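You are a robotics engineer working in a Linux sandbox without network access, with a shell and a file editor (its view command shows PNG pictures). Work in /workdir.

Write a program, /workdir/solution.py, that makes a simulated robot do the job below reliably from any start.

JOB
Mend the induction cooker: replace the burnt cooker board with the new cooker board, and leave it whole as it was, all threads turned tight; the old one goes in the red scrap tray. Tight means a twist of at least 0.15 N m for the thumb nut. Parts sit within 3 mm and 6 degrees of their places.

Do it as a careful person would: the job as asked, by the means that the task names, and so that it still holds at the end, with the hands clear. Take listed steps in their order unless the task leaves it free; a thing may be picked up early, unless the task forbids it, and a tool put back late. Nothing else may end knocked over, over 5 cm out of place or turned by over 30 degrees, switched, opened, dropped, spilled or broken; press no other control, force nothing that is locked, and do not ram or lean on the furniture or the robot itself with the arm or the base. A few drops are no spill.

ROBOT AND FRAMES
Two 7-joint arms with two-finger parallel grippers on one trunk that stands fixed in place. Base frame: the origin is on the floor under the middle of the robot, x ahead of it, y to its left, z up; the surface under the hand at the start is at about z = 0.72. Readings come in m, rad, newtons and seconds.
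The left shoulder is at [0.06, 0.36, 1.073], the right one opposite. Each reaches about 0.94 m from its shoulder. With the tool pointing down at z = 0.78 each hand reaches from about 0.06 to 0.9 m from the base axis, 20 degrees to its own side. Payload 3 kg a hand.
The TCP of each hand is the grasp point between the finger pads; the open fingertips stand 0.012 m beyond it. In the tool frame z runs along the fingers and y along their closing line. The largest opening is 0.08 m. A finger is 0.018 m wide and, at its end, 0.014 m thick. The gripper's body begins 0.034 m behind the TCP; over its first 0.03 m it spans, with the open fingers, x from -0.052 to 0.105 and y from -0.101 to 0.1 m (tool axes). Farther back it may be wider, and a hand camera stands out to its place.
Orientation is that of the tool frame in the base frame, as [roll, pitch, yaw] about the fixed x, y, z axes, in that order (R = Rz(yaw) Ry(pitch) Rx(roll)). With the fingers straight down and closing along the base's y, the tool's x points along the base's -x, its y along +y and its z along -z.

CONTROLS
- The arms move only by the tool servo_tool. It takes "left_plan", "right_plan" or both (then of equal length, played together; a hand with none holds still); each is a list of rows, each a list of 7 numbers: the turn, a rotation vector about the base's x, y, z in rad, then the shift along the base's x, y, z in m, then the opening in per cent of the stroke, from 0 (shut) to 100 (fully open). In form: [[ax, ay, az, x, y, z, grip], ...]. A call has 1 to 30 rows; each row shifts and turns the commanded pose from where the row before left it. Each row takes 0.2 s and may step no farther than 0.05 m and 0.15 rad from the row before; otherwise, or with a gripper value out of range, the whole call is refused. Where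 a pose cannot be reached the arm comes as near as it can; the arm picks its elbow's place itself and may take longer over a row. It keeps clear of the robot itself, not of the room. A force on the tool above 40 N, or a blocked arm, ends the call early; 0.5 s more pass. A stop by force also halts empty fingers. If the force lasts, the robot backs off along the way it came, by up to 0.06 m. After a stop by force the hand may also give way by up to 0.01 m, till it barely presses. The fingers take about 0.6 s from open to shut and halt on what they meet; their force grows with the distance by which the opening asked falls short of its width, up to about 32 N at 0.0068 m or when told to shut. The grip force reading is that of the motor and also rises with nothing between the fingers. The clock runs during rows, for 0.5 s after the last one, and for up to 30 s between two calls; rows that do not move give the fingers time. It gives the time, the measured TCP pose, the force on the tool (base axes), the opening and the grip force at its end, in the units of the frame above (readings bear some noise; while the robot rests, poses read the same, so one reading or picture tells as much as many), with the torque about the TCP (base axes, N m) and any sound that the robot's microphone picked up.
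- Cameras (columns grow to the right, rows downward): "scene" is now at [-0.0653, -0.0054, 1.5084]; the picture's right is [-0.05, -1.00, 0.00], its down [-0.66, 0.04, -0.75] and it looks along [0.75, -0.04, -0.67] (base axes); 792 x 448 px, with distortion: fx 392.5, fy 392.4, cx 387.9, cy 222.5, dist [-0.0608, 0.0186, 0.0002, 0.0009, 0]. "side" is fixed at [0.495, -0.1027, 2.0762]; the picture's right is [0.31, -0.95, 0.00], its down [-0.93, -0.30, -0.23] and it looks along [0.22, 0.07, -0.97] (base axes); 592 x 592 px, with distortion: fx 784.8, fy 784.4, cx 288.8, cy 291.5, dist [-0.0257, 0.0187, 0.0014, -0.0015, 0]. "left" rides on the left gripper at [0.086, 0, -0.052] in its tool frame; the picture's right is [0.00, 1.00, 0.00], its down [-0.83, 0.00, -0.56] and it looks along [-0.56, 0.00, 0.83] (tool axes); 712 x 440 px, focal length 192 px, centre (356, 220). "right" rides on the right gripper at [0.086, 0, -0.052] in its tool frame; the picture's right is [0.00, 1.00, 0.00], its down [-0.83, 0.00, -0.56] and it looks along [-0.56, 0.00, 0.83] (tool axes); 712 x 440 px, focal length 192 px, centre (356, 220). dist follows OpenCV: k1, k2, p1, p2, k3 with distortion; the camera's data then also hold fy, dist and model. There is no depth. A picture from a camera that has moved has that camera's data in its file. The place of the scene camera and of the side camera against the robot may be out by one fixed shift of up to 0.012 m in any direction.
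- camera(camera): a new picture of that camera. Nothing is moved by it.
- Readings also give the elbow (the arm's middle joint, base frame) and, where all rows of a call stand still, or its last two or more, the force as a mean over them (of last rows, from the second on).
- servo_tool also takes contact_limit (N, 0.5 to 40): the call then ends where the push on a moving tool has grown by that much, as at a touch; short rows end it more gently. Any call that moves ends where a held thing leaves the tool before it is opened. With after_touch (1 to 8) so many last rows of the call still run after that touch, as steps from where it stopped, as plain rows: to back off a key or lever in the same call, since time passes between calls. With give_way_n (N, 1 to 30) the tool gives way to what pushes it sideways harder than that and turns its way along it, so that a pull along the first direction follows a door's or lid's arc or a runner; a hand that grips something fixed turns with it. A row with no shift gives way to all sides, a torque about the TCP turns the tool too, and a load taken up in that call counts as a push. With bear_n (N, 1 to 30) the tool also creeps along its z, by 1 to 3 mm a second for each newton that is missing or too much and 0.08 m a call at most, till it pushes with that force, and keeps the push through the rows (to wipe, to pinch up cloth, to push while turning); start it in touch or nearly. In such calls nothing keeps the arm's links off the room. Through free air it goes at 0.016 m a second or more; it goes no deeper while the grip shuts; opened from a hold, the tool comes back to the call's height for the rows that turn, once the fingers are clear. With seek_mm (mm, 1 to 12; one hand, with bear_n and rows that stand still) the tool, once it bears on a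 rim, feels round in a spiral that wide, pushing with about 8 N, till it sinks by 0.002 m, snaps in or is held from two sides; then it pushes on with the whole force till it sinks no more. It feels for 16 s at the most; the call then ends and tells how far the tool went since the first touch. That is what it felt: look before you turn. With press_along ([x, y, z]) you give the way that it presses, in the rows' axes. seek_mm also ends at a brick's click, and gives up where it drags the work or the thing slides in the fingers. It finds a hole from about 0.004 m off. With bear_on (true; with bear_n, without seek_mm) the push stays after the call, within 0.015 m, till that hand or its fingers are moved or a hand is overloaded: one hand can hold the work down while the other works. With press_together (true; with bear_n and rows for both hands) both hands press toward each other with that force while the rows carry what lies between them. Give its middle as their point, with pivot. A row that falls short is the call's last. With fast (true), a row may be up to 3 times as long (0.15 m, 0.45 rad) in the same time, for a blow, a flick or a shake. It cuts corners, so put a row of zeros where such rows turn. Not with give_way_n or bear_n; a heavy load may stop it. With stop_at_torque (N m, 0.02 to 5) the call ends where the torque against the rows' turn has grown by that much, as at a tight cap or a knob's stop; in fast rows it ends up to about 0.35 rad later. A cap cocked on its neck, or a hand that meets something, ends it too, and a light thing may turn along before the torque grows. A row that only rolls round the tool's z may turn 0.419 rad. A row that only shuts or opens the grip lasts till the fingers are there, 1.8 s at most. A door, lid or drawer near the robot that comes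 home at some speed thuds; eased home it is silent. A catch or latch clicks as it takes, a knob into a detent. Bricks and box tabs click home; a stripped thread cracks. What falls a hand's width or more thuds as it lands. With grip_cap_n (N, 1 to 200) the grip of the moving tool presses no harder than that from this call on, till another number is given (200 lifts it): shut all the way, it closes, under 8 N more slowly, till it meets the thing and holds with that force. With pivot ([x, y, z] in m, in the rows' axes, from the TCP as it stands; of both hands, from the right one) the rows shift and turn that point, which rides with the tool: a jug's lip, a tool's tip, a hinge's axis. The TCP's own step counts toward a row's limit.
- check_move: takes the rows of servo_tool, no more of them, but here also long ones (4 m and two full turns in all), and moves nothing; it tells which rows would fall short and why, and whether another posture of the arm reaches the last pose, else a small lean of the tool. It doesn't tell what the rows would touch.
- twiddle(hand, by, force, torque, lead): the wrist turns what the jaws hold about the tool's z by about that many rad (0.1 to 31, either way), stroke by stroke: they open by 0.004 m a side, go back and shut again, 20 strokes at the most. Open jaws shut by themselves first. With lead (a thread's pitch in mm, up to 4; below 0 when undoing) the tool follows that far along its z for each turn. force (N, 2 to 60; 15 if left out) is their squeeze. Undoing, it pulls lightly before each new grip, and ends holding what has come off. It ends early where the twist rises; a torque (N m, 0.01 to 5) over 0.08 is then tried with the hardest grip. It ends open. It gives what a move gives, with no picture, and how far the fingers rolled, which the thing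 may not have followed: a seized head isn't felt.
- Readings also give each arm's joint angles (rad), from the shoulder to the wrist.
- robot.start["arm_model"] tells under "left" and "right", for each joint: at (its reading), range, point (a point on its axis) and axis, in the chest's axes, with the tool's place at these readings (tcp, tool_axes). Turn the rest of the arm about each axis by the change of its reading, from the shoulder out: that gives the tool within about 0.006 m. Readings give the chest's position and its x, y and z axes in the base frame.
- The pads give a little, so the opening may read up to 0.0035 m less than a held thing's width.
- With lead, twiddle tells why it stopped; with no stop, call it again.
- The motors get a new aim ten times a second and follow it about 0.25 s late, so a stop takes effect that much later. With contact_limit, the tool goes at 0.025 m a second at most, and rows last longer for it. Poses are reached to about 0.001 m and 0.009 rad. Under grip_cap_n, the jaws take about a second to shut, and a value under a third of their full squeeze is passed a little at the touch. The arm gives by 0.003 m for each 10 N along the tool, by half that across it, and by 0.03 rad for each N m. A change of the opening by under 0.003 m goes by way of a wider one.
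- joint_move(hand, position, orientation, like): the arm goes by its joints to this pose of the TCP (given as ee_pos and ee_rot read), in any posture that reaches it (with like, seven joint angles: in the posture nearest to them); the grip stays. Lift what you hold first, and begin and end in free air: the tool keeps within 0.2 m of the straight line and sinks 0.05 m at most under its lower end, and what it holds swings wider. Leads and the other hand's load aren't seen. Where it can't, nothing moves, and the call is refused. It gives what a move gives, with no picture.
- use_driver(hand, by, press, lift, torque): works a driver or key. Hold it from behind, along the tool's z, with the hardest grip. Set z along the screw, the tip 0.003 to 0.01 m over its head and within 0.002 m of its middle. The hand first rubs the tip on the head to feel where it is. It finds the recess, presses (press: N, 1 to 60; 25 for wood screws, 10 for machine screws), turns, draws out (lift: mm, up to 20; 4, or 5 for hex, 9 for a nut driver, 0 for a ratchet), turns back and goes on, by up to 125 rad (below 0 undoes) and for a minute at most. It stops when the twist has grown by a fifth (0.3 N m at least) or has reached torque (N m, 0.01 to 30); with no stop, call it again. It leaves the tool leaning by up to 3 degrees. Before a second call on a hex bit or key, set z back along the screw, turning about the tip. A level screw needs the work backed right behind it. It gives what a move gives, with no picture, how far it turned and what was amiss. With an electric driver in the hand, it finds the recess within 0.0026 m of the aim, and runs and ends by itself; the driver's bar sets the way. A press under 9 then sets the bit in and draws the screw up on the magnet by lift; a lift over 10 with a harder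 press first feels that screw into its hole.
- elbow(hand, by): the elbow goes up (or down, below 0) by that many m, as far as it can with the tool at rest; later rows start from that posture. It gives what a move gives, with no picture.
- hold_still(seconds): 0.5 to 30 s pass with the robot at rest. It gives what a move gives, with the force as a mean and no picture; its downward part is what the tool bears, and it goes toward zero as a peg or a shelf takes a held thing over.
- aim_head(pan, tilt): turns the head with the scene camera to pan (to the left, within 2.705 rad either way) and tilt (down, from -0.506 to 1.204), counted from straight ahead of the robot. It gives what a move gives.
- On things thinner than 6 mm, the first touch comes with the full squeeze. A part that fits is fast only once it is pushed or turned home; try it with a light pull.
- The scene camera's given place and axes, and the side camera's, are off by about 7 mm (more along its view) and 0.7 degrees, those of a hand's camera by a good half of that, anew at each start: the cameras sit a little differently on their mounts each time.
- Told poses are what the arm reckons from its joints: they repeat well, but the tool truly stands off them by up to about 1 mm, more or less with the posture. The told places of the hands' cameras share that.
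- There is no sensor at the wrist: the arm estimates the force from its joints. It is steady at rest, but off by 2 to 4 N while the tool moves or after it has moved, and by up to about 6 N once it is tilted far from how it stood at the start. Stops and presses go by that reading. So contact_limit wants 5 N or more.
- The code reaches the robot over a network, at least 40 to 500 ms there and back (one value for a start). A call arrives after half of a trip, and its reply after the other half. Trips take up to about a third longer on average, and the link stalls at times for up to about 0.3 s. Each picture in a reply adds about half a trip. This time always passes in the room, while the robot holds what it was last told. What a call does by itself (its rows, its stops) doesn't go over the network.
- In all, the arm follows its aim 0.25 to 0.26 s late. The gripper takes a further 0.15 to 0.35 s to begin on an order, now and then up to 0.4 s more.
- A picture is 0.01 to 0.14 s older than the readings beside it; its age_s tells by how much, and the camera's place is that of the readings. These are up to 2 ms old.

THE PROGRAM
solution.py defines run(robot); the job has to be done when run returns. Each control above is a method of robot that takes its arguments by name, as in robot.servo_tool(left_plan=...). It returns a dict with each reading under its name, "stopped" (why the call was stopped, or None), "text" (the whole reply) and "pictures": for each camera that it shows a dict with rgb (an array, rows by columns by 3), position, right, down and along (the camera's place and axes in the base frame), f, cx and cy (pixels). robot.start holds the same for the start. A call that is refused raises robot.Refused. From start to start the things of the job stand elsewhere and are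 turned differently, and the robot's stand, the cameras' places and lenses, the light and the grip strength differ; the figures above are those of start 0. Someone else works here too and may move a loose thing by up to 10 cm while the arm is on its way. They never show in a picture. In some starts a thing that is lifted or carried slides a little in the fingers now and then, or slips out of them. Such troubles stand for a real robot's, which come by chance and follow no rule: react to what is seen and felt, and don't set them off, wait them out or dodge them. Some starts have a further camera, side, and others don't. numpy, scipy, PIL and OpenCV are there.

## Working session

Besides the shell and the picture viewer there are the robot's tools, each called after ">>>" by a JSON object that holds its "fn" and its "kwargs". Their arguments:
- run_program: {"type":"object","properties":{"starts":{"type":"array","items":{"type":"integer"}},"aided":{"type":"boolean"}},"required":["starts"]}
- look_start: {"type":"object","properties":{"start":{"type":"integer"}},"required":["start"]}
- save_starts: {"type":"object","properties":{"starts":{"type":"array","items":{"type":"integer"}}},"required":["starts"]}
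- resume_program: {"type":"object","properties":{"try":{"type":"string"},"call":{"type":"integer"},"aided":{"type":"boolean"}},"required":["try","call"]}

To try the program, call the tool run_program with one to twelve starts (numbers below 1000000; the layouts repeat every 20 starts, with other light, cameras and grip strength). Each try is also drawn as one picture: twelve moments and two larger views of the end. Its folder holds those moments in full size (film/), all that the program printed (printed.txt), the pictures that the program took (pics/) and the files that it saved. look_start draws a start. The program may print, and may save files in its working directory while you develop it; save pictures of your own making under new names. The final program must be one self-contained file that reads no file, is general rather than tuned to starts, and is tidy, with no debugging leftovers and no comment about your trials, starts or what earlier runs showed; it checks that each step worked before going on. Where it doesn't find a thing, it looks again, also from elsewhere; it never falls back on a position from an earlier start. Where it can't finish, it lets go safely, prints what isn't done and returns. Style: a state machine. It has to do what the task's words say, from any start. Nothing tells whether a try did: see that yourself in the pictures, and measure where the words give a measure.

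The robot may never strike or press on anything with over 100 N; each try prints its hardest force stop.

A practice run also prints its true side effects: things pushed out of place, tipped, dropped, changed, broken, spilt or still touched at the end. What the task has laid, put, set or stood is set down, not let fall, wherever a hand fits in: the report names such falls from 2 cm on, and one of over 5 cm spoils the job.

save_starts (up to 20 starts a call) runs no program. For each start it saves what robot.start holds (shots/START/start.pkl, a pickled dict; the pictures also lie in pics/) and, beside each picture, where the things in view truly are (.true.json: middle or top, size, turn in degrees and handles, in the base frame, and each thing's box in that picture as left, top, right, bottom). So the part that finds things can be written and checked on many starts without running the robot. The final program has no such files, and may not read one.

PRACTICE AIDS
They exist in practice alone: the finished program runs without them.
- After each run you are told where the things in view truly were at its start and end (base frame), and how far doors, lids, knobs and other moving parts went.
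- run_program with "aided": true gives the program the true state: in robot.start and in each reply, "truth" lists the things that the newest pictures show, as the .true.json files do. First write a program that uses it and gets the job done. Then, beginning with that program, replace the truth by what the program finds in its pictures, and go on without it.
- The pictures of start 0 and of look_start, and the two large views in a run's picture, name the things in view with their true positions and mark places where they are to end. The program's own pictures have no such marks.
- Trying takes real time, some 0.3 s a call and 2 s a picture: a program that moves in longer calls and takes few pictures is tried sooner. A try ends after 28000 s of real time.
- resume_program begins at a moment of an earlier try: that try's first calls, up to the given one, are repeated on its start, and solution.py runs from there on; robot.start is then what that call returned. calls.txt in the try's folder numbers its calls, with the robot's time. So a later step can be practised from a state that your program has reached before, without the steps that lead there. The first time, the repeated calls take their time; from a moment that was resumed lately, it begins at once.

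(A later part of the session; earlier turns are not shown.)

```bash
cd /workdir && cat src/g_job.py
```

```text
# --------------------------------------------------------------- workplace

SWEEP = ((0.76, 0.28), (0.76, -0.28), (0.72, 0.0), (0.6, 0.3), (0.6, -0.3), (0.72, 0.4), (0.72, -0.4))
TABLE_SPAN = (-0.46, 0.6)  # to the right and the left of the cooker, where parts may be laid


class Workplace:
    """What is known of the things on the table, and how to look for them."""

    def __init__(self, robot):
        self.arms = Arm(robot, "right"), Arm(robot, "left")
        self.parts = []
        self.cooker = Cooker(self.parts, "cooker", cooker_shape(), is_copper)
        self.tray = Tray(self.parts, "tray", tray_shape(), is_red)
        self.board = Board(self.parts, "new board", board_shape(GREEN), is_green, BOARD_SEAT)
        self.burnt = Board(self.parts, "burnt board", board_shape(BROWN), is_brown, BOARD_SEAT)
        self.coil = Coil(self.parts, "coil", coil_shape(), is_copper, COIL_SEAT)
        self.nuts = [Nut(self.parts, f"{which} thumb nut", nut_shape(), is_brass, seat)
                     for which, seat in zip(("right", "front", "left"), NUT_SEATS)]

    def engage(self, arm):
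        for other in self.arms:
            if other is not arm:
                other.park()
        return arm

    def arm_for(self, *points):
        """The arm that is nearer to the points, with the other one out of the way."""
        return self.engage(min(self.arms, key=lambda arm: max(gap(p, arm.shoulder) for p in points) + 0.03 * arm.side))

    def seat(self, part):
        return self.cooker.pose @ level(*part.seat)

    def is_over_cooker(self, part, margin=0.0):
        return np.all(np.abs(carry(inverse(self.cooker.pose), part.place)[:2]) < COOKER_HALF + margin)

    def is_over_tray(self, part):
        points = carry(inverse(self.tray.pose) @ part.pose, part.shape.tops)
        return np.all(np.abs(points[:, :2]) < TRAY_ROOM, axis=1).any()

    def move_cooker(self, pose):
        """Notes a new pose of the cooker; all that is in it goes along."""
        pose = level(*pose[:3, 3], heading(pose))
        for part in self.parts[2:]:
            if part.pose is not None and part.status is not Status.HELD and self.is_over_cooker(part):
                part.pose = pose @ inverse(self.cooker.pose) @ part.pose
        self.cooker.pose = pose

    def sees(self, part, views, anywhere=False):
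        """Takes the pose of a part from the pictures, if they show it."""
        before = part.pose
        seen = part.is_known and part.track(views[-1])
        seen = seen or anywhere and part.find(views, LIKELY if len(views) > 1 else SURE)
        if seen and part is self.cooker:
            part.pose, after = before, part.pose
            self.move_cooker(after)
        return seen

    def check_cooker(self, view):
        if not self.sees(self.cooker, [view]):
            self.cooker.status = Status.LOST
            raise Setback("the cooker is not where it was")

    def status_by_place(self, part):
        if part.seat is None:
            return Status.LOOSE
        if part.fits_seat(inverse(self.seat(part)) @ part.pose):
            return Status.MOUNTED
        if part is self.burnt and gap(part.place, self.tray.place) < 0.04 and part.place[2] < TABLE + 9 * MM:
            return Status.SCRAPPED
        return Status.STRAY if self.is_over_cooker(part, 0.7 * part.radius) or self.is_over_tray(part) else Status.LOOSE

    def out_of_reach(self, part, why):
        """The setback for a part that cannot be had. With a nut, what is still in the cooker may be to blame."""
        inside = part in self.nuts and (part.status is Status.LOST or self.is_over_cooker(part, 0.03))
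        buried = inside and (self.is_over_cooker(self.coil) or self.is_over_cooker(self.burnt))
        part.status = Status.BURIED if buried else Status.LOST
        return Setback(f"the {part.name} {why}")

    def locate(self, arm, part):
        """Looks for a part at its last place and then all over the table, each time from three sides."""
        places = [(np.array([x, y * arm.side]), TRAVEL_Z + 0.05) for x, y in SWEEP]
        if part.pose is not None:
            places = [(part.place, TRAVEL_Z)] + sorted(places, key=lambda place: gap(place[0], part.place))
        for point, z in places:
            viewer = arm if arm.load or arm.reaches(point, 0.1) and point[1] * arm.side > -0.25 else self.arm_for(point)
            views = []
            for twist in (0.0, 1.6, -1.2):
                views.append(self.engage(viewer).look_from(point, z, twist))
                if self.sees(part, views, anywhere=True):
                    if part.seat is not None and self.is_over_cooker(part):
                        self.sees(self.cooker, views)
                    part.status = self.status_by_place(part)
                    self.engage(arm)
                    return
                part.status = Status.LOST
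        raise self.out_of_reach(part, "is not to be seen")

    def first_sight(self):
        """Finds the cooker as a whole, before the cameras' mounts are known."""
        whole = WholeCooker([], "cooker", whole_shape(), is_copper)
        for point in sorted(SWEEP, key=lambda point: abs(point[1])):
            for twist in (0.0, 1.6):
                if whole.find([self.arm_for(point).look_from(np.array(point), TRAVEL_Z + 0.07, twist)], LIKELY + 0.1):
                    return whole
        raise Setback("the cooker is not to be seen")

    def calibrate(self, arm, whole):
        """Finds how the hand camera sits on its mount, and where the cooker is, from views all round it."""
        views = [self.engage(arm).look_from(whole.place + (-0.03, aside * arm.side, 0), TRAVEL_Z, twist)
                 for aside, twist in ((0.11, 0.0), (0, -1.2), (0, 0.0), (0, 1.2), (0, 2.4))]
        rough = level(*whole.place[:2], TABLE, heading(whole.pose))
        system, offsets = [np.eye(5) * 0.1], [np.zeros(5)]
        for view in views:  # a shifted camera sees the cooker wander as the wrist turns
            if whole.track(view) or whole.find([view], LIKELY):
                system.append(np.hstack([-view.told[:3, :3], np.eye(3, 2)]))
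                offsets.append(whole.place - rough[:3, 3])
        shifts = np.linalg.lstsq(np.vstack(system), np.concatenate(offsets), rcond=None)[0]
        mount, rough = level(*shifts[:3]) @ arm.mount, level(*shifts[3:], 0) @ rough

        def place(values):
            camera, cooker = nudged(mount, values[:6]), nudged(rough, values[6:])
            return [(view, view.told @ camera, whole.shape, cooker, ()) for view in views]

        spread = [4 * MM] * 3 + [0.005] * 3 + [10 * MM, 10 * MM, 0, 0, 0, 0.05]
        values, counts = adjust(place, spread, (12, 10, 8, 6, 4, 3, 2, 2, 1.5))
        if np.sum(counts[:, 1] < LIKELY * counts[:, 0]) > 1:
            raise Setback(f"the views of the {arm.name} camera do not agree")
        arm.mount, whole.pose = nudged(mount, values[:6]), nudged(rough, values[6:])

    def free_spot(self, arm, part, avoid=()):
        """The nearest bare place beside the cooker that has room for the part, or as nearly so as there is."""
        room = max(part.radius + 8 * MM, 0.04)
        for other in part.neighbours:
            arm.bare &= ~other.footprint(other.pose)
        lack = np.maximum(room - CELL * cv2.distanceTransform(np.uint8(arm.bare), cv2.DIST_L2, 5), 0)
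        usable = (lack < 0.3 * room) & (np.linalg.norm(GRID - arm.shoulder, axis=2) < REACH - 0.03)
        x, y, _ = np.moveaxis(carry(inverse(self.cooker.pose), np.insert(GRID, 2, TABLE, axis=2)), 2, 0)
        usable &= (y * arm.side > COOKER_HALF[1] + max(room, 0.09)) & (y > TABLE_SPAN[0]) & (y < TABLE_SPAN[1])
        for point in avoid:
            usable &= np.linalg.norm(GRID - point[:2], axis=2) > 0.04
        if not usable.any():
            raise Setback(f"there is no room to lay the {part.name} down")
        return GRID[usable][(np.abs(y) + 2 * np.abs(x + 0.03) + 30 * lack)[usable].argmin()]


# ---------------------------------------------------------------- handling

CARRY_Z = TABLE + 65 * MM  # underside of a carried part, clear of all on the cooker
JAW_ROOM = 14 * MM
WIDEST = 60 * MM  # opening with which the fingers fit between a board's capacitors
PITCH = 1 * MM
ADVANCE = PITCH * STROKE / math.tau
TIGHT = 0.24  # N m, with a margin over the 0.15 asked for


class Handling(Workplace):
    """Picking up, laying down, inserting and screwing, each checked by sight or by feel."""

    def grip_for(self, arm, part, goal=None):
        """A tool pose, width and opening to pick a part with, and to put it at the goal, if one is given."""
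        def strain(hold):
            return max(1.0, *(arm.strain(pose @ hold) for pose in (part.pose, goal) if pose is not None))

        grips = [(part.pose @ hold, part.width) for hold in sorted(part.holds(), key=strain)
                 if strain(hold) < EASY_TWIST and tilt(part.pose) < 0.65]
        if goal is None:
            grips += [(tool, width) for tool, width in part.makeshift_holds() if arm.strain(tool) < EASY_TWIST]
        elif not arm.reaches(part.place, 15 * MM):
            return None
        obstacles = part.obstacles(part.place)
        for room in (JAW_ROOM, JAW_ROOM / 2):
            for tool, width in grips:
                tool, opening = pose_of(arm.aim_for(tool)), min(width + room, WIDEST)
                if not hand_meets(obstacles, tool, width, opening):
                    return tool, width, opening
        return None

    def pick(self, arm, part, grip):
        """Takes a part that was just seen, after a last look from right above it."""
        if grip is None:
            raise self.out_of_reach(part, "lies where the fingers cannot get at it")
        tool, width, opening = grip
        hold = inverse(part.pose) @ tool
        height = max(26 * MM, TABLE + 76 * MM - tool[2, 3] if part.status is Status.STRAY else 0.0)
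        arm.travel(arm.aim_for(tool @ level(0, 0, -height)), opening=opening)
        view = arm.look()
        if not self.sees(part, [view]):
            part.status = Status.LOST
            raise Setback(f"the {part.name} is not where it was")
        above, grasp = (arm.steered(view, part.pose @ hold @ level(0, 0, z)) for z in (4 * MM - height, 0))
        arm.play(arm.rows(above))
        arm.descend(grasp)
        arm.set_jaws(0)
        if not max(width - part.give, 11 * MM) < arm.width < width + 3 * MM:
            part.status = Status.LOST
            raise Setback(f"the fingers missed the {part.name}")
        self.lift(arm, part)

    def lift(self, arm, part):
        """Lifts the gripped part a little and returns a picture of it. A nut may come to light beneath it."""
        arm.take(part)
        for nut in self.nuts:
            if nut.status is Status.BURIED and part not in self.nuts:
                nut.status = Status.LOST
        depth = part.in_hand[2, 3]
        arm.rise(15 * MM, pace=2 * MM)
        view = self.check_hold(arm)
        if part.in_hand[2, 3] > depth + 9 * MM:
            arm.touch_down(8 * MM)
            self.release(arm, Status.LOST)
            raise Setback(f"the {part.name} has slid to the fingertips")
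        return view

    def check_hold(self, arm, strictly=False):
        """Measures how the held part lies in the fingers; returns the picture."""
        part, view = arm.load, arm.look()
        if not arm.is_holding:
            raise Setback(f"the {part.name} has slipped out of the fingers")
        if part.accept(part.fit_in_hand(view), LIKELY if strictly else LIKELY - 0.08):
            part.in_hand = inverse(view.tool) @ part.pose
        elif strictly:
            raise Setback(f"the {part.name} does not lie in the fingers as it should")
        return view

    def bring(self, arm, goal):
        """Carries the held part to above the goal."""
        part = arm.load
        above = arm.aim_for(raised(goal, CARRY_Z - part.underside(goal)) @ inverse(part.in_hand))
        arm.travel(above, max(above[2], arm.aim[2] + CARRY_Z - part.underside(part.pose)), pace=0.025)

    def rest_height(self, arm, goal):
        """Lowers the held part till it touches; tells how far above the goal it is then."""
        arm.touch_down(arm.load.place[2] - goal[2, 3] + 5 * MM)
        return arm.load.place[2] - goal[2, 3]

    def release(self, arm, status):
        opening = arm.load_width + JAW_ROOM
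        arm.give_up_load(status)
        arm.set_jaws(opening)
        arm.rise(30 * MM, pace=6 * MM)

    def set_down(self, arm, goal):
        """Puts the held part on a flat place and looks how it lies there."""
        part = arm.load
        self.bring(arm, goal)
        self.check_hold(arm)
        aim = arm.aim_for(raised(goal, 6 * MM) @ inverse(part.in_hand))
        sag = part.radius * tilt(inverse(goal) @ pose_of(aim) @ part.in_hand)
        aim[2] += sag
        arm.play(arm.rows(np.r_[aim[:2], arm.aim[2], aim[3:]]))
        arm.descend(aim)
        if self.rest_height(arm, goal) > 5 * MM + sag:
            self.check_hold(arm)
        if part.place[2] > goal[2, 3] + 5 * MM + sag:
            raise Setback(f"something is in the way of the {part.name}")
        self.release(arm, Status.LOOSE if tilt(goal) < 0.1 else Status.LOST)
        part.pose = level(*part.place[:2], goal[2, 3], heading(part.pose))
        self.locate(arm, part)

    def lay_down(self, arm, avoid=()):
        """Lays the held part on a free spot, turned so that it can be picked for its seat."""
        part = arm.load
        spot = self.free_spot(arm, part, avoid)
        obstacles = part.obstacles(spot)
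        wanted = min(part.holds(), key=lambda hold: max(1.0, arm.strain(self.seat(part) @ hold)))

        def trouble(yaw):
            place = level(*spot, TABLE, yaw)
            tool = place @ part.lying() @ inverse(part.in_hand)
            cramped = float(hand_meets(obstacles, raised(tool, 2 * MM), arm.load_width, arm.load_width + JAW_ROOM))
            cramped += min(1.0, np.sum(part.footprint(place, 4 * MM) & ~arm.bare) / 60)
            return max(1.0, arm.strain(tool), arm.strain(place @ wanted)) + 0.05 * abs(yaw) + cramped

        self.set_down(arm, level(*spot, TABLE, min(np.radians(range(-180, 180, 15)), key=trouble)) @ part.lying())

    def lay_aside(self, arm, part):
        arm.look_over_table()
        if part.place[2] < TABLE + 3 * MM:
            arm.bare |= part.footprint(part.pose, 25 * MM)
        self.free_spot(arm, part)
        self.locate(arm, part)
        self.pick(arm, part, self.grip_for(arm, part))
        self.lay_down(arm)

    def drag(self, arm, nut):
        """Draws a nut into the open, with the shut fingertips pressed on it."""
        obstacles, middle = nut.obstacles(nut.place), carry(nut.pose, nut.middle)
        middle[2] = carry(nut.pose, nut.shape.edges[:, :3])[:, 2].max() + 12 * MM
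        walls = obstacles[obstacles[:, 2] > nut.underside(nut.pose) + 3 * MM]
        way = max(square(15 * MM, 5 * MM), key=lambda way: min((gap(wall, middle + way) for wall in walls), default=0))
        aims = [arm.aim_for(pose_of((*middle + shift, arm.easy_yaw(middle) + yaw, 0, 0)))
< truncated lines 295-342 >
...p(arm, entry)
            height = self.rest_height(arm, self.seat(part))
            if height < 2 * MM:
                self.release(arm, Status.STRAY)
                return self.locate(arm, part)
            arm.rise(entry - height, pace=2 * MM)
        raise Setback(f"the {part.name} does not go into its seat")

    def slide_cooker(self, arm, distance):
        """Moves the cooker along its own length by the front wall."""
        grasp = arm.aim_for(self.cooker.pose @ pose_of((*FRONT_WALL[:2], 35.5 * MM, -arm.side * math.pi / 2, 0, 0)))
        arm.travel(grasp + np.r_[UP * 20 * MM, 0, 0, 0], opening=18 * MM)
        arm.descend(grasp)
        arm.set_jaws(0)
        if not 1 * MM < arm.width < 6 * MM:
            raise Setback("the fingers missed the cooker's wall")
        along, lift = np.r_[self.cooker.pose[:3, 0], 0, 0, 0], np.r_[UP * 3 * MM, 0, 0, 0]
        start, overshoot = arm.pose[:3, 3], math.copysign(2 * MM, distance)
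        rows = arm.rows(grasp + lift, pace=MM)
        rows += arm.rows(grasp + lift + (distance + overshoot) * along, pace=4 * MM)
        rows += arm.rows(grasp + distance * along, pace=MM)
        with suppress(Setback):  # the caller measures how far it went
            arm.play(rows, contact_limit=25)
        self.move_cooker(level(*(arm.pose[:3, 3] - start)[:2], 0) @ self.cooker.pose)
        arm.set_jaws(18 * MM)
        arm.rise(20 * MM, pace=5 * MM)

    def centre_on(self, arm, nut, height=0.0):
        """Looks at a nut on its stud, centres the open jaws on it and tells how far it is undone."""
        view = arm.look()
        self.check_cooker(view)
        seat = self.seat(nut)
        nut.pose = raised(seat, np.clip(nut.place[2] - seat[2, 3], 0, 7 * MM))
        nut.accept(nut.best_fit([view], [nut.pose, seat, raised(seat, 3 * MM), raised(seat, 6 * MM)], ALONG_AXIS))
        grasp = np.r_[nut.place + UP * (nut.grip_height + height), arm.aim[3], 0, 0]
        arm.descend(np.r_[arm.steered(view, pose_of(grasp))[:3], grasp[3:]])
        return nut.place[2] - seat[2, 3]

    def approach_nut(self, arm, nut, yaw):
        """Brings the open jaws around a nut on its stud; tells how far it is undone."""
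        self.locate(arm, self.cooker)
        arm.travel(np.r_[nut.place + UP * (nut.grip_height + 18 * MM), yaw, 0, 0], opening=nut.width + 9 * MM)
        self.centre_on(arm, nut, 18 * MM)
        arm.descend(arm.changed(-18 * MM))
        return self.centre_on(arm, nut)

    def stroke(self, arm, nut, advance, yaw, **limits):
        """Grips a nut and turns it to the yaw along its thread; tells whether it resisted."""
        rows = arm.rows(opening=0) + arm.rows(arm.changed(advance, yaw), turn=0.3 if limits else 0.41)
        resisted = arm.play(rows, **limits)
        nut.pose = raised(nut.pose, advance)
        if arm.width < 0.6 * nut.width:
            nut.status = Status.LOST
            raise Setback(f"the {nut.name} is not on its stud")
        return resisted

    def lifts_off(self, arm, nut):
        """Lifts the gripped nut if it is off its thread: it gives, and the cooker is seen to stay behind."""
        aim, cooker = arm.aim, self.cooker.pose
        if not arm.comes_free():
            return False
        nut.pose = level(*arm.pose[:3, 3] - UP * nut.grip_height, aim[3])
        if self.cooker.best_fit([self.lift(arm, nut)], [cooker])[1] > LIKELY:
            return True
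        arm.play(arm.rows(aim, pace=MM))
        arm.give_up_load(Status.MOUNTED)
        return False

    def screw_off(self, arm, nut):
        start, end = arm.stroke_yaws(nut.place)
        undone = self.approach_nut(arm, nut, start)
        nut.status = Status.MOUNTED
        for count in range(0 if undone > 5 * MM else 1, 20):  # one that may be off already is first only tried
            advance, yaw = (ADVANCE, end) if count else (0.0, start)
            self.stroke(arm, nut, advance, yaw)
            undone += advance
            if undone > 4.4 * MM and self.lifts_off(arm, nut):
                return
            arm.regrip(start)
            if count % 3 == 0:
                undone = self.centre_on(arm, nut)
        raise Setback(f"the {nut.name} does not come off")

    def start_thread(self, arm, nut):
        """Sets the held nut on its stud and turns it till the thread has taken."""
        place = self.seat(nut)[:3, 3]
        end, start = arm.stroke_yaws(place)
        self.bring(arm, level(*place, start + heading(nut.pose) - arm.measured[3]))
        for _ in range(4):
            self.line_up(arm, 11 * MM)
            self.rest_height(arm, self.seat(nut))
            arm.play(arm.rows(arm.changed(-ADVANCE, end), turn=0.3), stop_at_torque=0.3)
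            if not arm.comes_free():
                self.release(arm, Status.MOUNTED)
                nut.pose = raised(self.seat(nut), 5.5 * MM)
                return
            arm.play(arm.rows(arm.changed(3 * MM)) + arm.rows(arm.changed(0.0, start), turn=0.3))
        raise Setback(f"the {nut.name} does not take on its thread")

    def screw_down(self, arm, nut):
        """Turns a nut tight, if it can be, and tells how far it is undone then.

        The wrist's reading is rough, so the twist has to be felt twice, with a stroke between.
        """
        end, start = arm.stroke_yaws(nut.place)
        undone, resisted, twists = self.approach_nut(arm, nut, start), False, []
        lowest = self.seat(nut)[2, 3] + nut.grip_height
        for count in range(1, 22):
            if count % 3 == 0 or resisted or undone < 0.5 * MM:
                undone = self.centre_on(arm, nut)
            z = arm.measured[2]
            if undone < (0.8 * MM if resisted or twists else 0.25 * MM):
                twists.append(arm.felt_twist())
                if sum(twist > TIGHT for twist in twists) > 1:
                    nut.status = Status.TIGHT
                    break
            resisted = self.stroke(arm, nut, -ADVANCE, end, stop_at_torque=0.25)
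            undone -= ADVANCE
            arm.regrip(start, max(z - ADVANCE, lowest) - arm.measured[2])
        arm.set_jaws(nut.width + JAW_ROOM)
        arm.rise(30 * MM, pace=6 * MM)
        return undone

    def let_go(self, arm):
        """Leaves a hand empty and clear: what it still holds is laid down."""
        tried = []
        while arm.load:
            arm.play(arm.rows())
            if not arm.is_holding or self.status_by_place(arm.load) is Status.MOUNTED:
                arm.give_up_load(Status.LOST)
            elif len(tried) < 3:
                tried.append(arm.load.place)
                with suppress(Setback):
                    self.lay_down(arm, tried)
            else:
                self.rest_height(arm, level(0, 0, TABLE))
                self.release(arm, Status.LOST)
        if arm.aim[2] < TRAVEL_Z - MM:
            arm.set_jaws(max(arm.opening, arm.width + 8 * MM))
            arm.rise(TRAVEL_Z - arm.aim[2], pace=0.01)


# --------------------------------------------------------------------- job

VISITS = 10  # to one state for one part
MOST_DRAWN = 0.13  # with which the cooker still stands safely on the table


class State(Enum):
    SURVEY = "survey the {}"
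    FIND = "find the {}"
    DRAW_NEAR = "draw the {} within reach"
    RETRIEVE = "lay the fallen {} aside"
    UNSCREW = "unscrew the {}"
    LIFT_OUT = "lift out the {}"
    SCRAP = "put the {} in the tray"
    SEAT = "put the {} in its seat"
    SCREW_ON = "set the {} on its thread"
    TIGHTEN = "turn the {} tight"
    PUT_BACK = "slide the {} back to its place"


class Job(Handling):
    """The state machine. After each state, the next is the first step that is still open."""

    def __init__(self, robot):
        super().__init__(robot)
        self.troubles = Setback, robot.Refused, ValueError, cv2.error  # the last two from a fit that fails
        self.visits = Counter()
        self.drawn = 0.0  # how far the robot has pulled the cooker from its place

    def too_far(self):
        """How far the cooker has to come, and may, for both arms to reach the board's seat."""
        x, y, _ = self.seat(self.board)[:3, 3]
        limits = [arm.shoulder[0] + math.sqrt(max(0.0, (REACH - 6 * MM) ** 2 - (y - arm.shoulder[1]) ** 2))
                  for arm in self.arms]
        return min(x - min(limits), MOST_DRAWN - self.drawn)

    def open_steps(self):
        """The states that are still to go through, each with its part, in their order."""
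        def having(parts, *statuses):
            return [part for part in parts if part.status in statuses]

        surveyed = self.cooker.pose is not None
        to_open = not self.board.is_mounted or having(self.nuts, Status.BURIED)
        to_tighten = [nut for nut in self.nuts[::-1] if to_open or nut.status is not Status.TIGHT]
        to_find = [(State.FIND, part) for part in having(self.parts, Status.LOST)]
        steps = to_find if surveyed else [(State.SURVEY, self.cooker)]
        if surveyed and not self.visits[State.PUT_BACK, self.cooker] and to_tighten and self.too_far() > 8 * MM:
            steps.append((State.DRAW_NEAR, self.cooker))
        steps += [(State.RETRIEVE, nut) for nut in having(self.nuts, Status.STRAY)]
        if to_open:
            steps += [(State.UNSCREW, nut) for nut in self.nuts if nut.is_mounted]
            steps += [(State.LIFT_OUT, coil) for coil in having([self.coil], Status.MOUNTED, Status.STRAY)]
        if self.burnt.status is not Status.SCRAPPED:
            steps.append((State.SCRAP, self.burnt))
        if not self.board.is_mounted:
            steps.append((State.SEAT, self.board))
        if to_open or not self.coil.is_mounted:
            steps.append((State.SEAT, self.coil))
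        for nut in to_tighten:
            steps += [(State.SCREW_ON, nut)] * (not nut.is_mounted) + [(State.TIGHTEN, nut)]
        if abs(self.drawn) > 6 * MM:
            steps.append((State.PUT_BACK, self.cooker))
        return steps

    def next_step(self):
        """A nut that does not get tight is passed over. Any other dead end leaves only the tidying up."""
        blocked = False
        for state, part in self.open_steps():
            if self.visits[state, part] >= VISITS:
                blocked |= state is not State.TIGHTEN
            elif not blocked or state is State.PUT_BACK:
                return state, part
        return None

    def survey(self, cooker):
        for arm in self.arms:
            arm.park()
        whole = self.first_sight()
        for arm in self.arms:
            self.calibrate(arm, whole)
            arm.look_over_table()
        cooker.pose, cooker.status = whole.pose, Status.LOOSE
        for part in (self.burnt, self.coil, *self.nuts):
            part.pose, part.status = self.seat(part), Status.MOUNTED

    def find(self, part):
        if part.pose is None:
            self.locate(self.arms[1], part)
        self.locate(self.arm_for(part.place), part)

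    def slide(self, distance):
        """Slides the cooker by distance(), as seen afresh, and notes how far it really went."""
        arm = self.arm_for(self.cooker.place)
        self.locate(arm, self.cooker)
        before = self.cooker.pose
        self.slide_cooker(arm, distance())
        self.locate(arm, self.cooker)
        self.drawn -= carry(inverse(before), self.cooker.place)[0]

    def draw_near(self, _):
        self.slide(lambda: -self.too_far())

    def retrieve(self, nut):
        """Picks the nut if there is room to, else drags it; every third time, the other way round."""
        arm = self.arm_for(nut.place)
        has_room, swap = self.grip_for(arm, nut) is not None, self.visits[State.RETRIEVE, nut] % 3 == 0
        (self.drag if has_room == swap else self.lay_aside)(arm, nut)

    def unscrew(self, nut):
        arm = self.arm_for(nut.place)
        arm.look_over_table()
        self.free_spot(arm, nut)
        self.screw_off(arm, nut)
        self.lay_down(arm)

    def lift_out(self, coil):
        arms = sorted(self.arms, key=lambda arm: gap(self.tray.place, arm.shoulder))
        self.lay_aside(self.engage(arms[self.visits[State.LIFT_OUT, coil] // 4 % 2]), coil)

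    def in_tray(self, arm):
        """The pose for the burnt board: along the tray and in its middle, or a little nearer if that is far off."""
        distance = gap(self.tray.place, arm.shoulder)
        nearer = np.clip(distance - REACH - 10 * MM, 0, 15 * MM) / distance * (arm.shoulder - self.tray.place[:2])
        place = self.tray.place[:2] + nearer
        goals = [level(*place, TABLE + 4 * MM, heading(self.tray.pose) + turn) for turn in (0, math.pi)]
        return min(goals, key=lambda goal: arm.strain(goal @ inverse(arm.load.in_hand)))

    def scrap(self, burnt):
        arm = self.arm_for(self.tray.place)
        self.locate(arm, self.tray)
        self.locate(arm, burnt)
        self.pick(arm, burnt, self.grip_for(arm, burnt))
        self.bring(arm, self.in_tray(arm))
        if not self.sees(self.tray, [self.check_hold(arm)]):
            self.locate(arm, self.tray)
        self.set_down(arm, self.in_tray(arm))
        self.locate(arm, self.tray)
        burnt.status = self.status_by_place(burnt)

    def seat_part(self, part):
        arm = self.fetch(part)
        if arm:
            self.insert(arm, part.entry)

    def screw_on(self, nut):
        arm = self.fetch(nut)
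        if arm:
            self.start_thread(arm, nut)

    def tighten(self, nut):
        undone = self.screw_down(self.arm_for(nut.place), nut)
        if nut.status is not Status.TIGHT:
            if undone > 1.0 * MM:
                self.unscrew(nut)
            raise Setback(f"the {nut.name} does not get tight")

    def put_back(self, _):
        self.slide(lambda: self.drawn)

    def clear_hands(self):
        for arm in self.arms * 3:
            with suppress(*self.troubles):
                self.let_go(arm)

    def run(self):
        actions = {State.SURVEY: self.survey, State.FIND: self.find, State.DRAW_NEAR: self.draw_near,
                   State.RETRIEVE: self.retrieve, State.UNSCREW: self.unscrew, State.LIFT_OUT: self.lift_out,
                   State.SCRAP: self.scrap, State.SEAT: self.seat_part, State.SCREW_ON: self.screw_on,
                   State.TIGHTEN: self.tighten, State.PUT_BACK: self.put_back}
        for state, part in iter(self.next_step, None):
            self.visits[state, part] += 1
            try:
                actions[state](part)
            except self.troubles as trouble:
                print(f"While trying to {state.value.format(part.name)}: {trouble}")
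                self.clear_hands()
        self.clear_hands()
        for arm in self.arms:
            with suppress(*self.troubles):
                arm.park()
        undone = [state.value.format(part.name) for state, part in self.open_steps()]
        print("Not done: " + "; ".join(undone) if undone else "The cooker is mended.")


def run(robot):
    Job(robot).run()
```

```bash
cd /workdir && sed -n 290,346p src/g_job.py; cat src/f_arm.py
```

```text
        obstacles, middle = nut.obstacles(nut.place), carry(nut.pose, nut.middle)
        middle[2] = carry(nut.pose, nut.shape.edges[:, :3])[:, 2].max() + 12 * MM
        walls = obstacles[obstacles[:, 2] > nut.underside(nut.pose) + 3 * MM]
        way = max(square(15 * MM, 5 * MM), key=lambda way: min((gap(wall, middle + way) for wall in walls), default=0))
        aims = [arm.aim_for(pose_of((*middle + shift, arm.easy_yaw(middle) + yaw, 0, 0)))
                for shift in sorted(square(8 * MM, 2 * MM), key=np.linalg.norm)
                for yaw in np.radians(range(-90, 90, 15))]
        for aim in aims:
            if not any(hand_meets(obstacles, level(*share * way) @ pose_of(aim), 0, 0) for share in (0, 0.5, 1)):
                nut.status = Status.LOST
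                arm.travel(aim + np.r_[UP * 25 * MM, 0, 0, 0], opening=0)
                arm.touch_down(30 * MM)
                arm.play(arm.rows(arm.aim + np.r_[way, 0, 0, 0], pace=2 * MM), bear_n=6)
                arm.aim = arm.measured
                arm.rise(30 * MM, pace=6 * MM)
                return self.locate(arm, nut)
        raise self.out_of_reach(nut, "lies where the fingers cannot get at it")

    def fetch(self, part):
        """Picks a part for its seat and returns the arm. One that lies badly is only laid down anew."""
        arm = self.arm_for(part.place, self.seat(part)[:3, 3])
        self.locate(arm, self.cooker)
        self.locate(arm, part)
        grip = self.grip_for(arm, part, self.seat(part))
        if grip is None:
            return self.lay_aside(arm, part)
        self.pick(arm, part, grip)
        return arm

    def line_up(self, arm, height):
        """Steers the held part, by sight, to a height straight above its seat."""
        part = arm.load
        rim = part.radius * np.array([(1, 0, 0), (0, 1, 0), (-1, 0, 0), (0, -1, 0)])
        for step in range(6):
            view = self.check_hold(arm, strictly=True)
            self.check_cooker(view)
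            target = raised(self.seat(part), height)
            if part in self.nuts:
                target = level(*target[:3, 3], heading(part.pose))
            miss = carry(target, rim) - carry(part.pose, rim)
            if np.linalg.norm(miss[:, :2], axis=1).max() < (0.35 + 0.1 * step) * MM and np.abs(miss).max() < 1.5 * MM:
                return
            aim = arm.steered(view, target @ inverse(part.in_hand))
            if arm.aim[2] - aim[2] > 3 * MM:
                arm.play(arm.rows(np.r_[aim[:2], arm.aim[2], aim[3:]], pace=0.01))
            arm.descend(aim)

    def insert(self, arm, entry):
        """Lowers the held part onto its pins or studs, whose tips are just under `entry`."""
        part = arm.load
        self.bring(arm, self.seat(part))
        for _ in range(5):
            self.line_up(arm, entry)
            height = self.rest_height(arm, self.seat(part))
            if height < 2 * MM:
                self.release(arm, Status.STRAY)
                return self.locate(arm, part)

# -------------------------------------------------------------------- arms

REACH = 0.785  # from above the shoulder, with the fingers straight down
WRIST_LENGTH = 0.207
FULL_OPENING = 0.08
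EASY_TWIST = 2.1  # to either side of the wrist's easiest yaw
STROKE = 4.0
TRAVEL_Z = TABLE + 0.12


class Setback(Exception):
    """A step did not work as it should."""


class Arm:
    def __init__(self, robot, name):
        self.robot, self.name = robot, name
        self.side = 1 if name == "left" else -1
        self.shoulder = np.array([0.06, 0.36 * self.side])
        self.mount = np.eye(4)  # of the hand camera, against its told pose
        self.bare = None  # the points of GRID where it last saw nothing but the table's top
        self.load, self.load_width = None, 0.0
        self.read(robot.start)
        self.aim, self.opening = self.measured, FULL_OPENING

    def read(self, reply):
        def reading(name):
            return np.array(reply[f"{self.name}_{name}"], float)

        self.pose = frame(Rotation.from_euler("xyz", reading("ee_rot")).as_matrix(), reading("ee_pos"))
        self.measured = aim_of(self.pose, self.bearing(self.pose[:3, 3]) + self.side * reading("joint angles")[6])
        self.width = float(reading("gripper_width"))
        self.twist = reading("ft_torque")[2]
        toward_hand = level(*self.shoulder, 0, self.bearing(self.measured))
        self.elbow_out = self.side * carry(inverse(toward_hand), reading("elbow"))[1]
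        if self.load:
            self.load.pose = self.pose @ self.load.in_hand

    def take(self, part):
        part.status, part.in_hand = Status.HELD, inverse(self.pose) @ part.pose
        self.load, self.load_width = part, self.width

    def give_up_load(self, status):
        self.load.status, self.load = status, None

    @property
    def is_holding(self):
        return self.load is not None and self.width > 0.6 * self.load_width

    def look(self):
        picture = self.robot.camera(camera=self.name)["pictures"][self.name]
        return View(picture, self.mount, self.width)

    def bearing(self, point):
        return math.atan2(point[1] - self.shoulder[1], point[0] - self.shoulder[0])

    def reaches(self, point, beyond=0.0):
        return gap(point, self.shoulder) < REACH + beyond

    def within_reach(self, point):
        """The nearest place, seen from above, that the fingers reach straight down."""
        return self.shoulder + (point[:2] - self.shoulder) * min(1.0, REACH / gap(point, self.shoulder))

    def easy_yaw(self, point):
        return self.bearing(point) - 0.25 * self.side

    def stroke_yaws(self, point):
        """The clockwise and the anticlockwise end of a stroke of the wrist."""
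        return self.bearing(point) - 0.6 * self.side + np.array([-0.5, 0.5]) * STROKE

    def aim_for(self, pose):
        """The aim for a tool pose, leaning outward as far as the reach demands."""
        aim = aim_of(pose, self.easy_yaw(pose[:3, 3]))
        bearing = self.bearing(aim)
        outward = np.array([math.sin(bearing), -math.cos(bearing)])
        needed = math.asin(np.clip((gap(aim, self.shoulder) - REACH - 5 * MM) / WRIST_LENGTH, -1, 0.6))
        aim[4:] += outward * max(0.0, needed - aim[4:] @ outward)
        return aim

    def strain(self, pose):
        return abs(self.aim_for(pose)[3] - self.easy_yaw(pose[:3, 3]))

    def rows(self, aim=None, opening=None, pace=0.04, turn=0.14):
        """The rows that lead in a straight line from the last aim to this one."""
        start = self.aim
        self.aim = start if aim is None else np.array(aim, float)
        self.opening = self.opening if opening is None else min(opening, FULL_OPENING)
        change = self.aim - start
        count = math.ceil(max(np.linalg.norm(change[:3]) / pace,
                              (abs(change[3]) + np.linalg.norm(change[4:])) / turn, 0.5) - 1e-6)
        poses = [pose_of(start + change * k / count) for k in range(count + 1)]
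        return [[*rotation_vector(b[:3, :3] @ a[:3, :3].T), *(change[:3] / count), 100 * self.opening / FULL_OPENING]
                for a, b in zip(poses, poses[1:])]

    def play(self, rows, **limits):
        """Tells whether one of the limits ended the move. Any other stop is a setback."""
        for first in range(0, len(rows), 30):
            plan = {f"{self.name}_plan": np.array(rows[first:first + 30]).tolist()}
            try:
                reply = self.robot.servo_tool(**plan, **limits)
            except self.robot.Refused:
                self.aim = self.measured
                raise
            self.read(reply)
            if reply["stopped"]:
                self.aim = self.measured
                if "asked" not in reply["stopped"]:
                    raise Setback(reply["stopped"].split(";")[0])
                return True
        if np.linalg.norm(self.aim[:3] - self.measured[:3]) > 10 * MM:
            self.aim = self.measured
            raise Setback(f"the {self.name} arm fell short of its aim")
        return False

    def changed(self, dz=0.0, yaw=None):
        """The present aim, higher by dz and, if given, with another yaw."""
        return np.r_[self.aim[:2], self.aim[2] + dz, self.aim[3] if yaw is None else yaw, self.aim[4:]]

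    def rise(self, dz, pace=0.02, **limits):
        return self.play(self.rows(self.changed(dz), pace=pace), **limits)

    def set_jaws(self, opening):
        self.play(self.rows(opening=opening))

    def tuck_elbow(self):
        """Turns of the wrist swing the elbow outward, where a wall may be."""
        for _ in range(3):
            if self.elbow_out > 0.04:
                self.read(self.robot.elbow(hand=self.name, by=0.2))
                self.aim = self.measured

    def travel(self, aim, height=TRAVEL_Z, opening=None, pace=0.04):
        """Goes up to the height, over to the place and, if the aim is lower, down to it."""
        above = np.r_[aim[:2], max(aim[2], height), aim[3:]]
        while aim[1] * self.side > 0.39 and (self.aim[3] - aim[3]) * self.side > 1.2:  # far out, turn in stages
            self.travel(np.r_[above[:3], self.aim[3] - self.side, above[4:]], height, opening, pace)
        rows = self.rows(self.changed(height - self.aim[2]), pace=pace / 2) if self.aim[2] < height - MM else []
        rows += self.rows(above, opening, pace)
        self.play(rows + (self.rows(aim, pace=pace / 2) if aim[2] < height else []))
        self.tuck_elbow()

    def look_from(self, point, z, twist=0.0):
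        """A picture from above a point, with the wrist twisted so much toward the other arm."""
        place = self.within_reach(point)
        aim = np.r_[place, z, self.bearing(place) - twist * self.side, 0, 0]
        self.travel(aim, opening=None if self.load else FULL_OPENING)
        return self.look()

    def park(self):
        aim = np.array([0.52, 0.38 * self.side, TABLE + 0.24, 0, 0, 0])
        if not np.allclose(aim, self.aim):
            self.travel(aim)

    def look_over_table(self):
        self.park()
        colours, shown = self.look().from_above(TABLE)
        colours = cv2.GaussianBlur(colours, (0, 0), 1.0) + 4.0
        own_side = np.linalg.norm(GRID - (0.7, 0.35 * self.side), axis=2) < 0.25
        ratios = np.log(colours / np.median(colours[shown & own_side], axis=0))
        self.bare = shown & (np.ptp(ratios, axis=2) < 0.3) & (ratios.mean(2) > -0.75)

    def steered(self, view, pose):
        """The aim that takes the tool from where it was in the view to the pose."""
        return self.aim + aim_of(pose, self.aim[3]) - aim_of(view.tool, self.aim[3])

    def descend(self, aim):
        """A short move near things, which must not touch any before its very end."""
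        touched = self.play(self.rows(aim, pace=3 * MM, turn=0.05), contact_limit=9)
        if touched and np.linalg.norm(self.measured[:3] - aim[:3]) > 1.5 * MM:
            raise Setback("the hand met something on its way down")

    def touch_down(self, depth):
        return self.rise(-depth, pace=0.7 * MM, contact_limit=6)

    def regrip(self, yaw, dz=0.0):
        """Opens the jaws a little and turns them back round a nut."""
        self.play(self.rows(opening=Nut.width + 8 * MM) + self.rows(self.changed(dz, yaw), turn=0.41))

    def comes_free(self):
        """Pulls lightly at the gripped nut. A nut on its thread holds the hand back."""
        z = self.measured[2]
        self.rise(2.6 * MM, pace=1.3 * MM)
        free = self.measured[2] - z > 1.7 * MM
        if not free:
            self.rise(-2.6 * MM)
        return free

    def felt_twist(self):
        """Shuts the jaws on a nut and turns on in small steps; tells the twist that the nut stood against."""
        def creep():
            self.play(self.rows(self.changed(0.0, self.aim[3] - 0.04), turn=0.02))
            return self.twist

        idle = np.mean([creep() for _ in range(7)])
        self.set_jaws(0)
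        return np.convolve([creep() - idle for _ in range(16)], np.ones(3) / 3, "valid").max()
```

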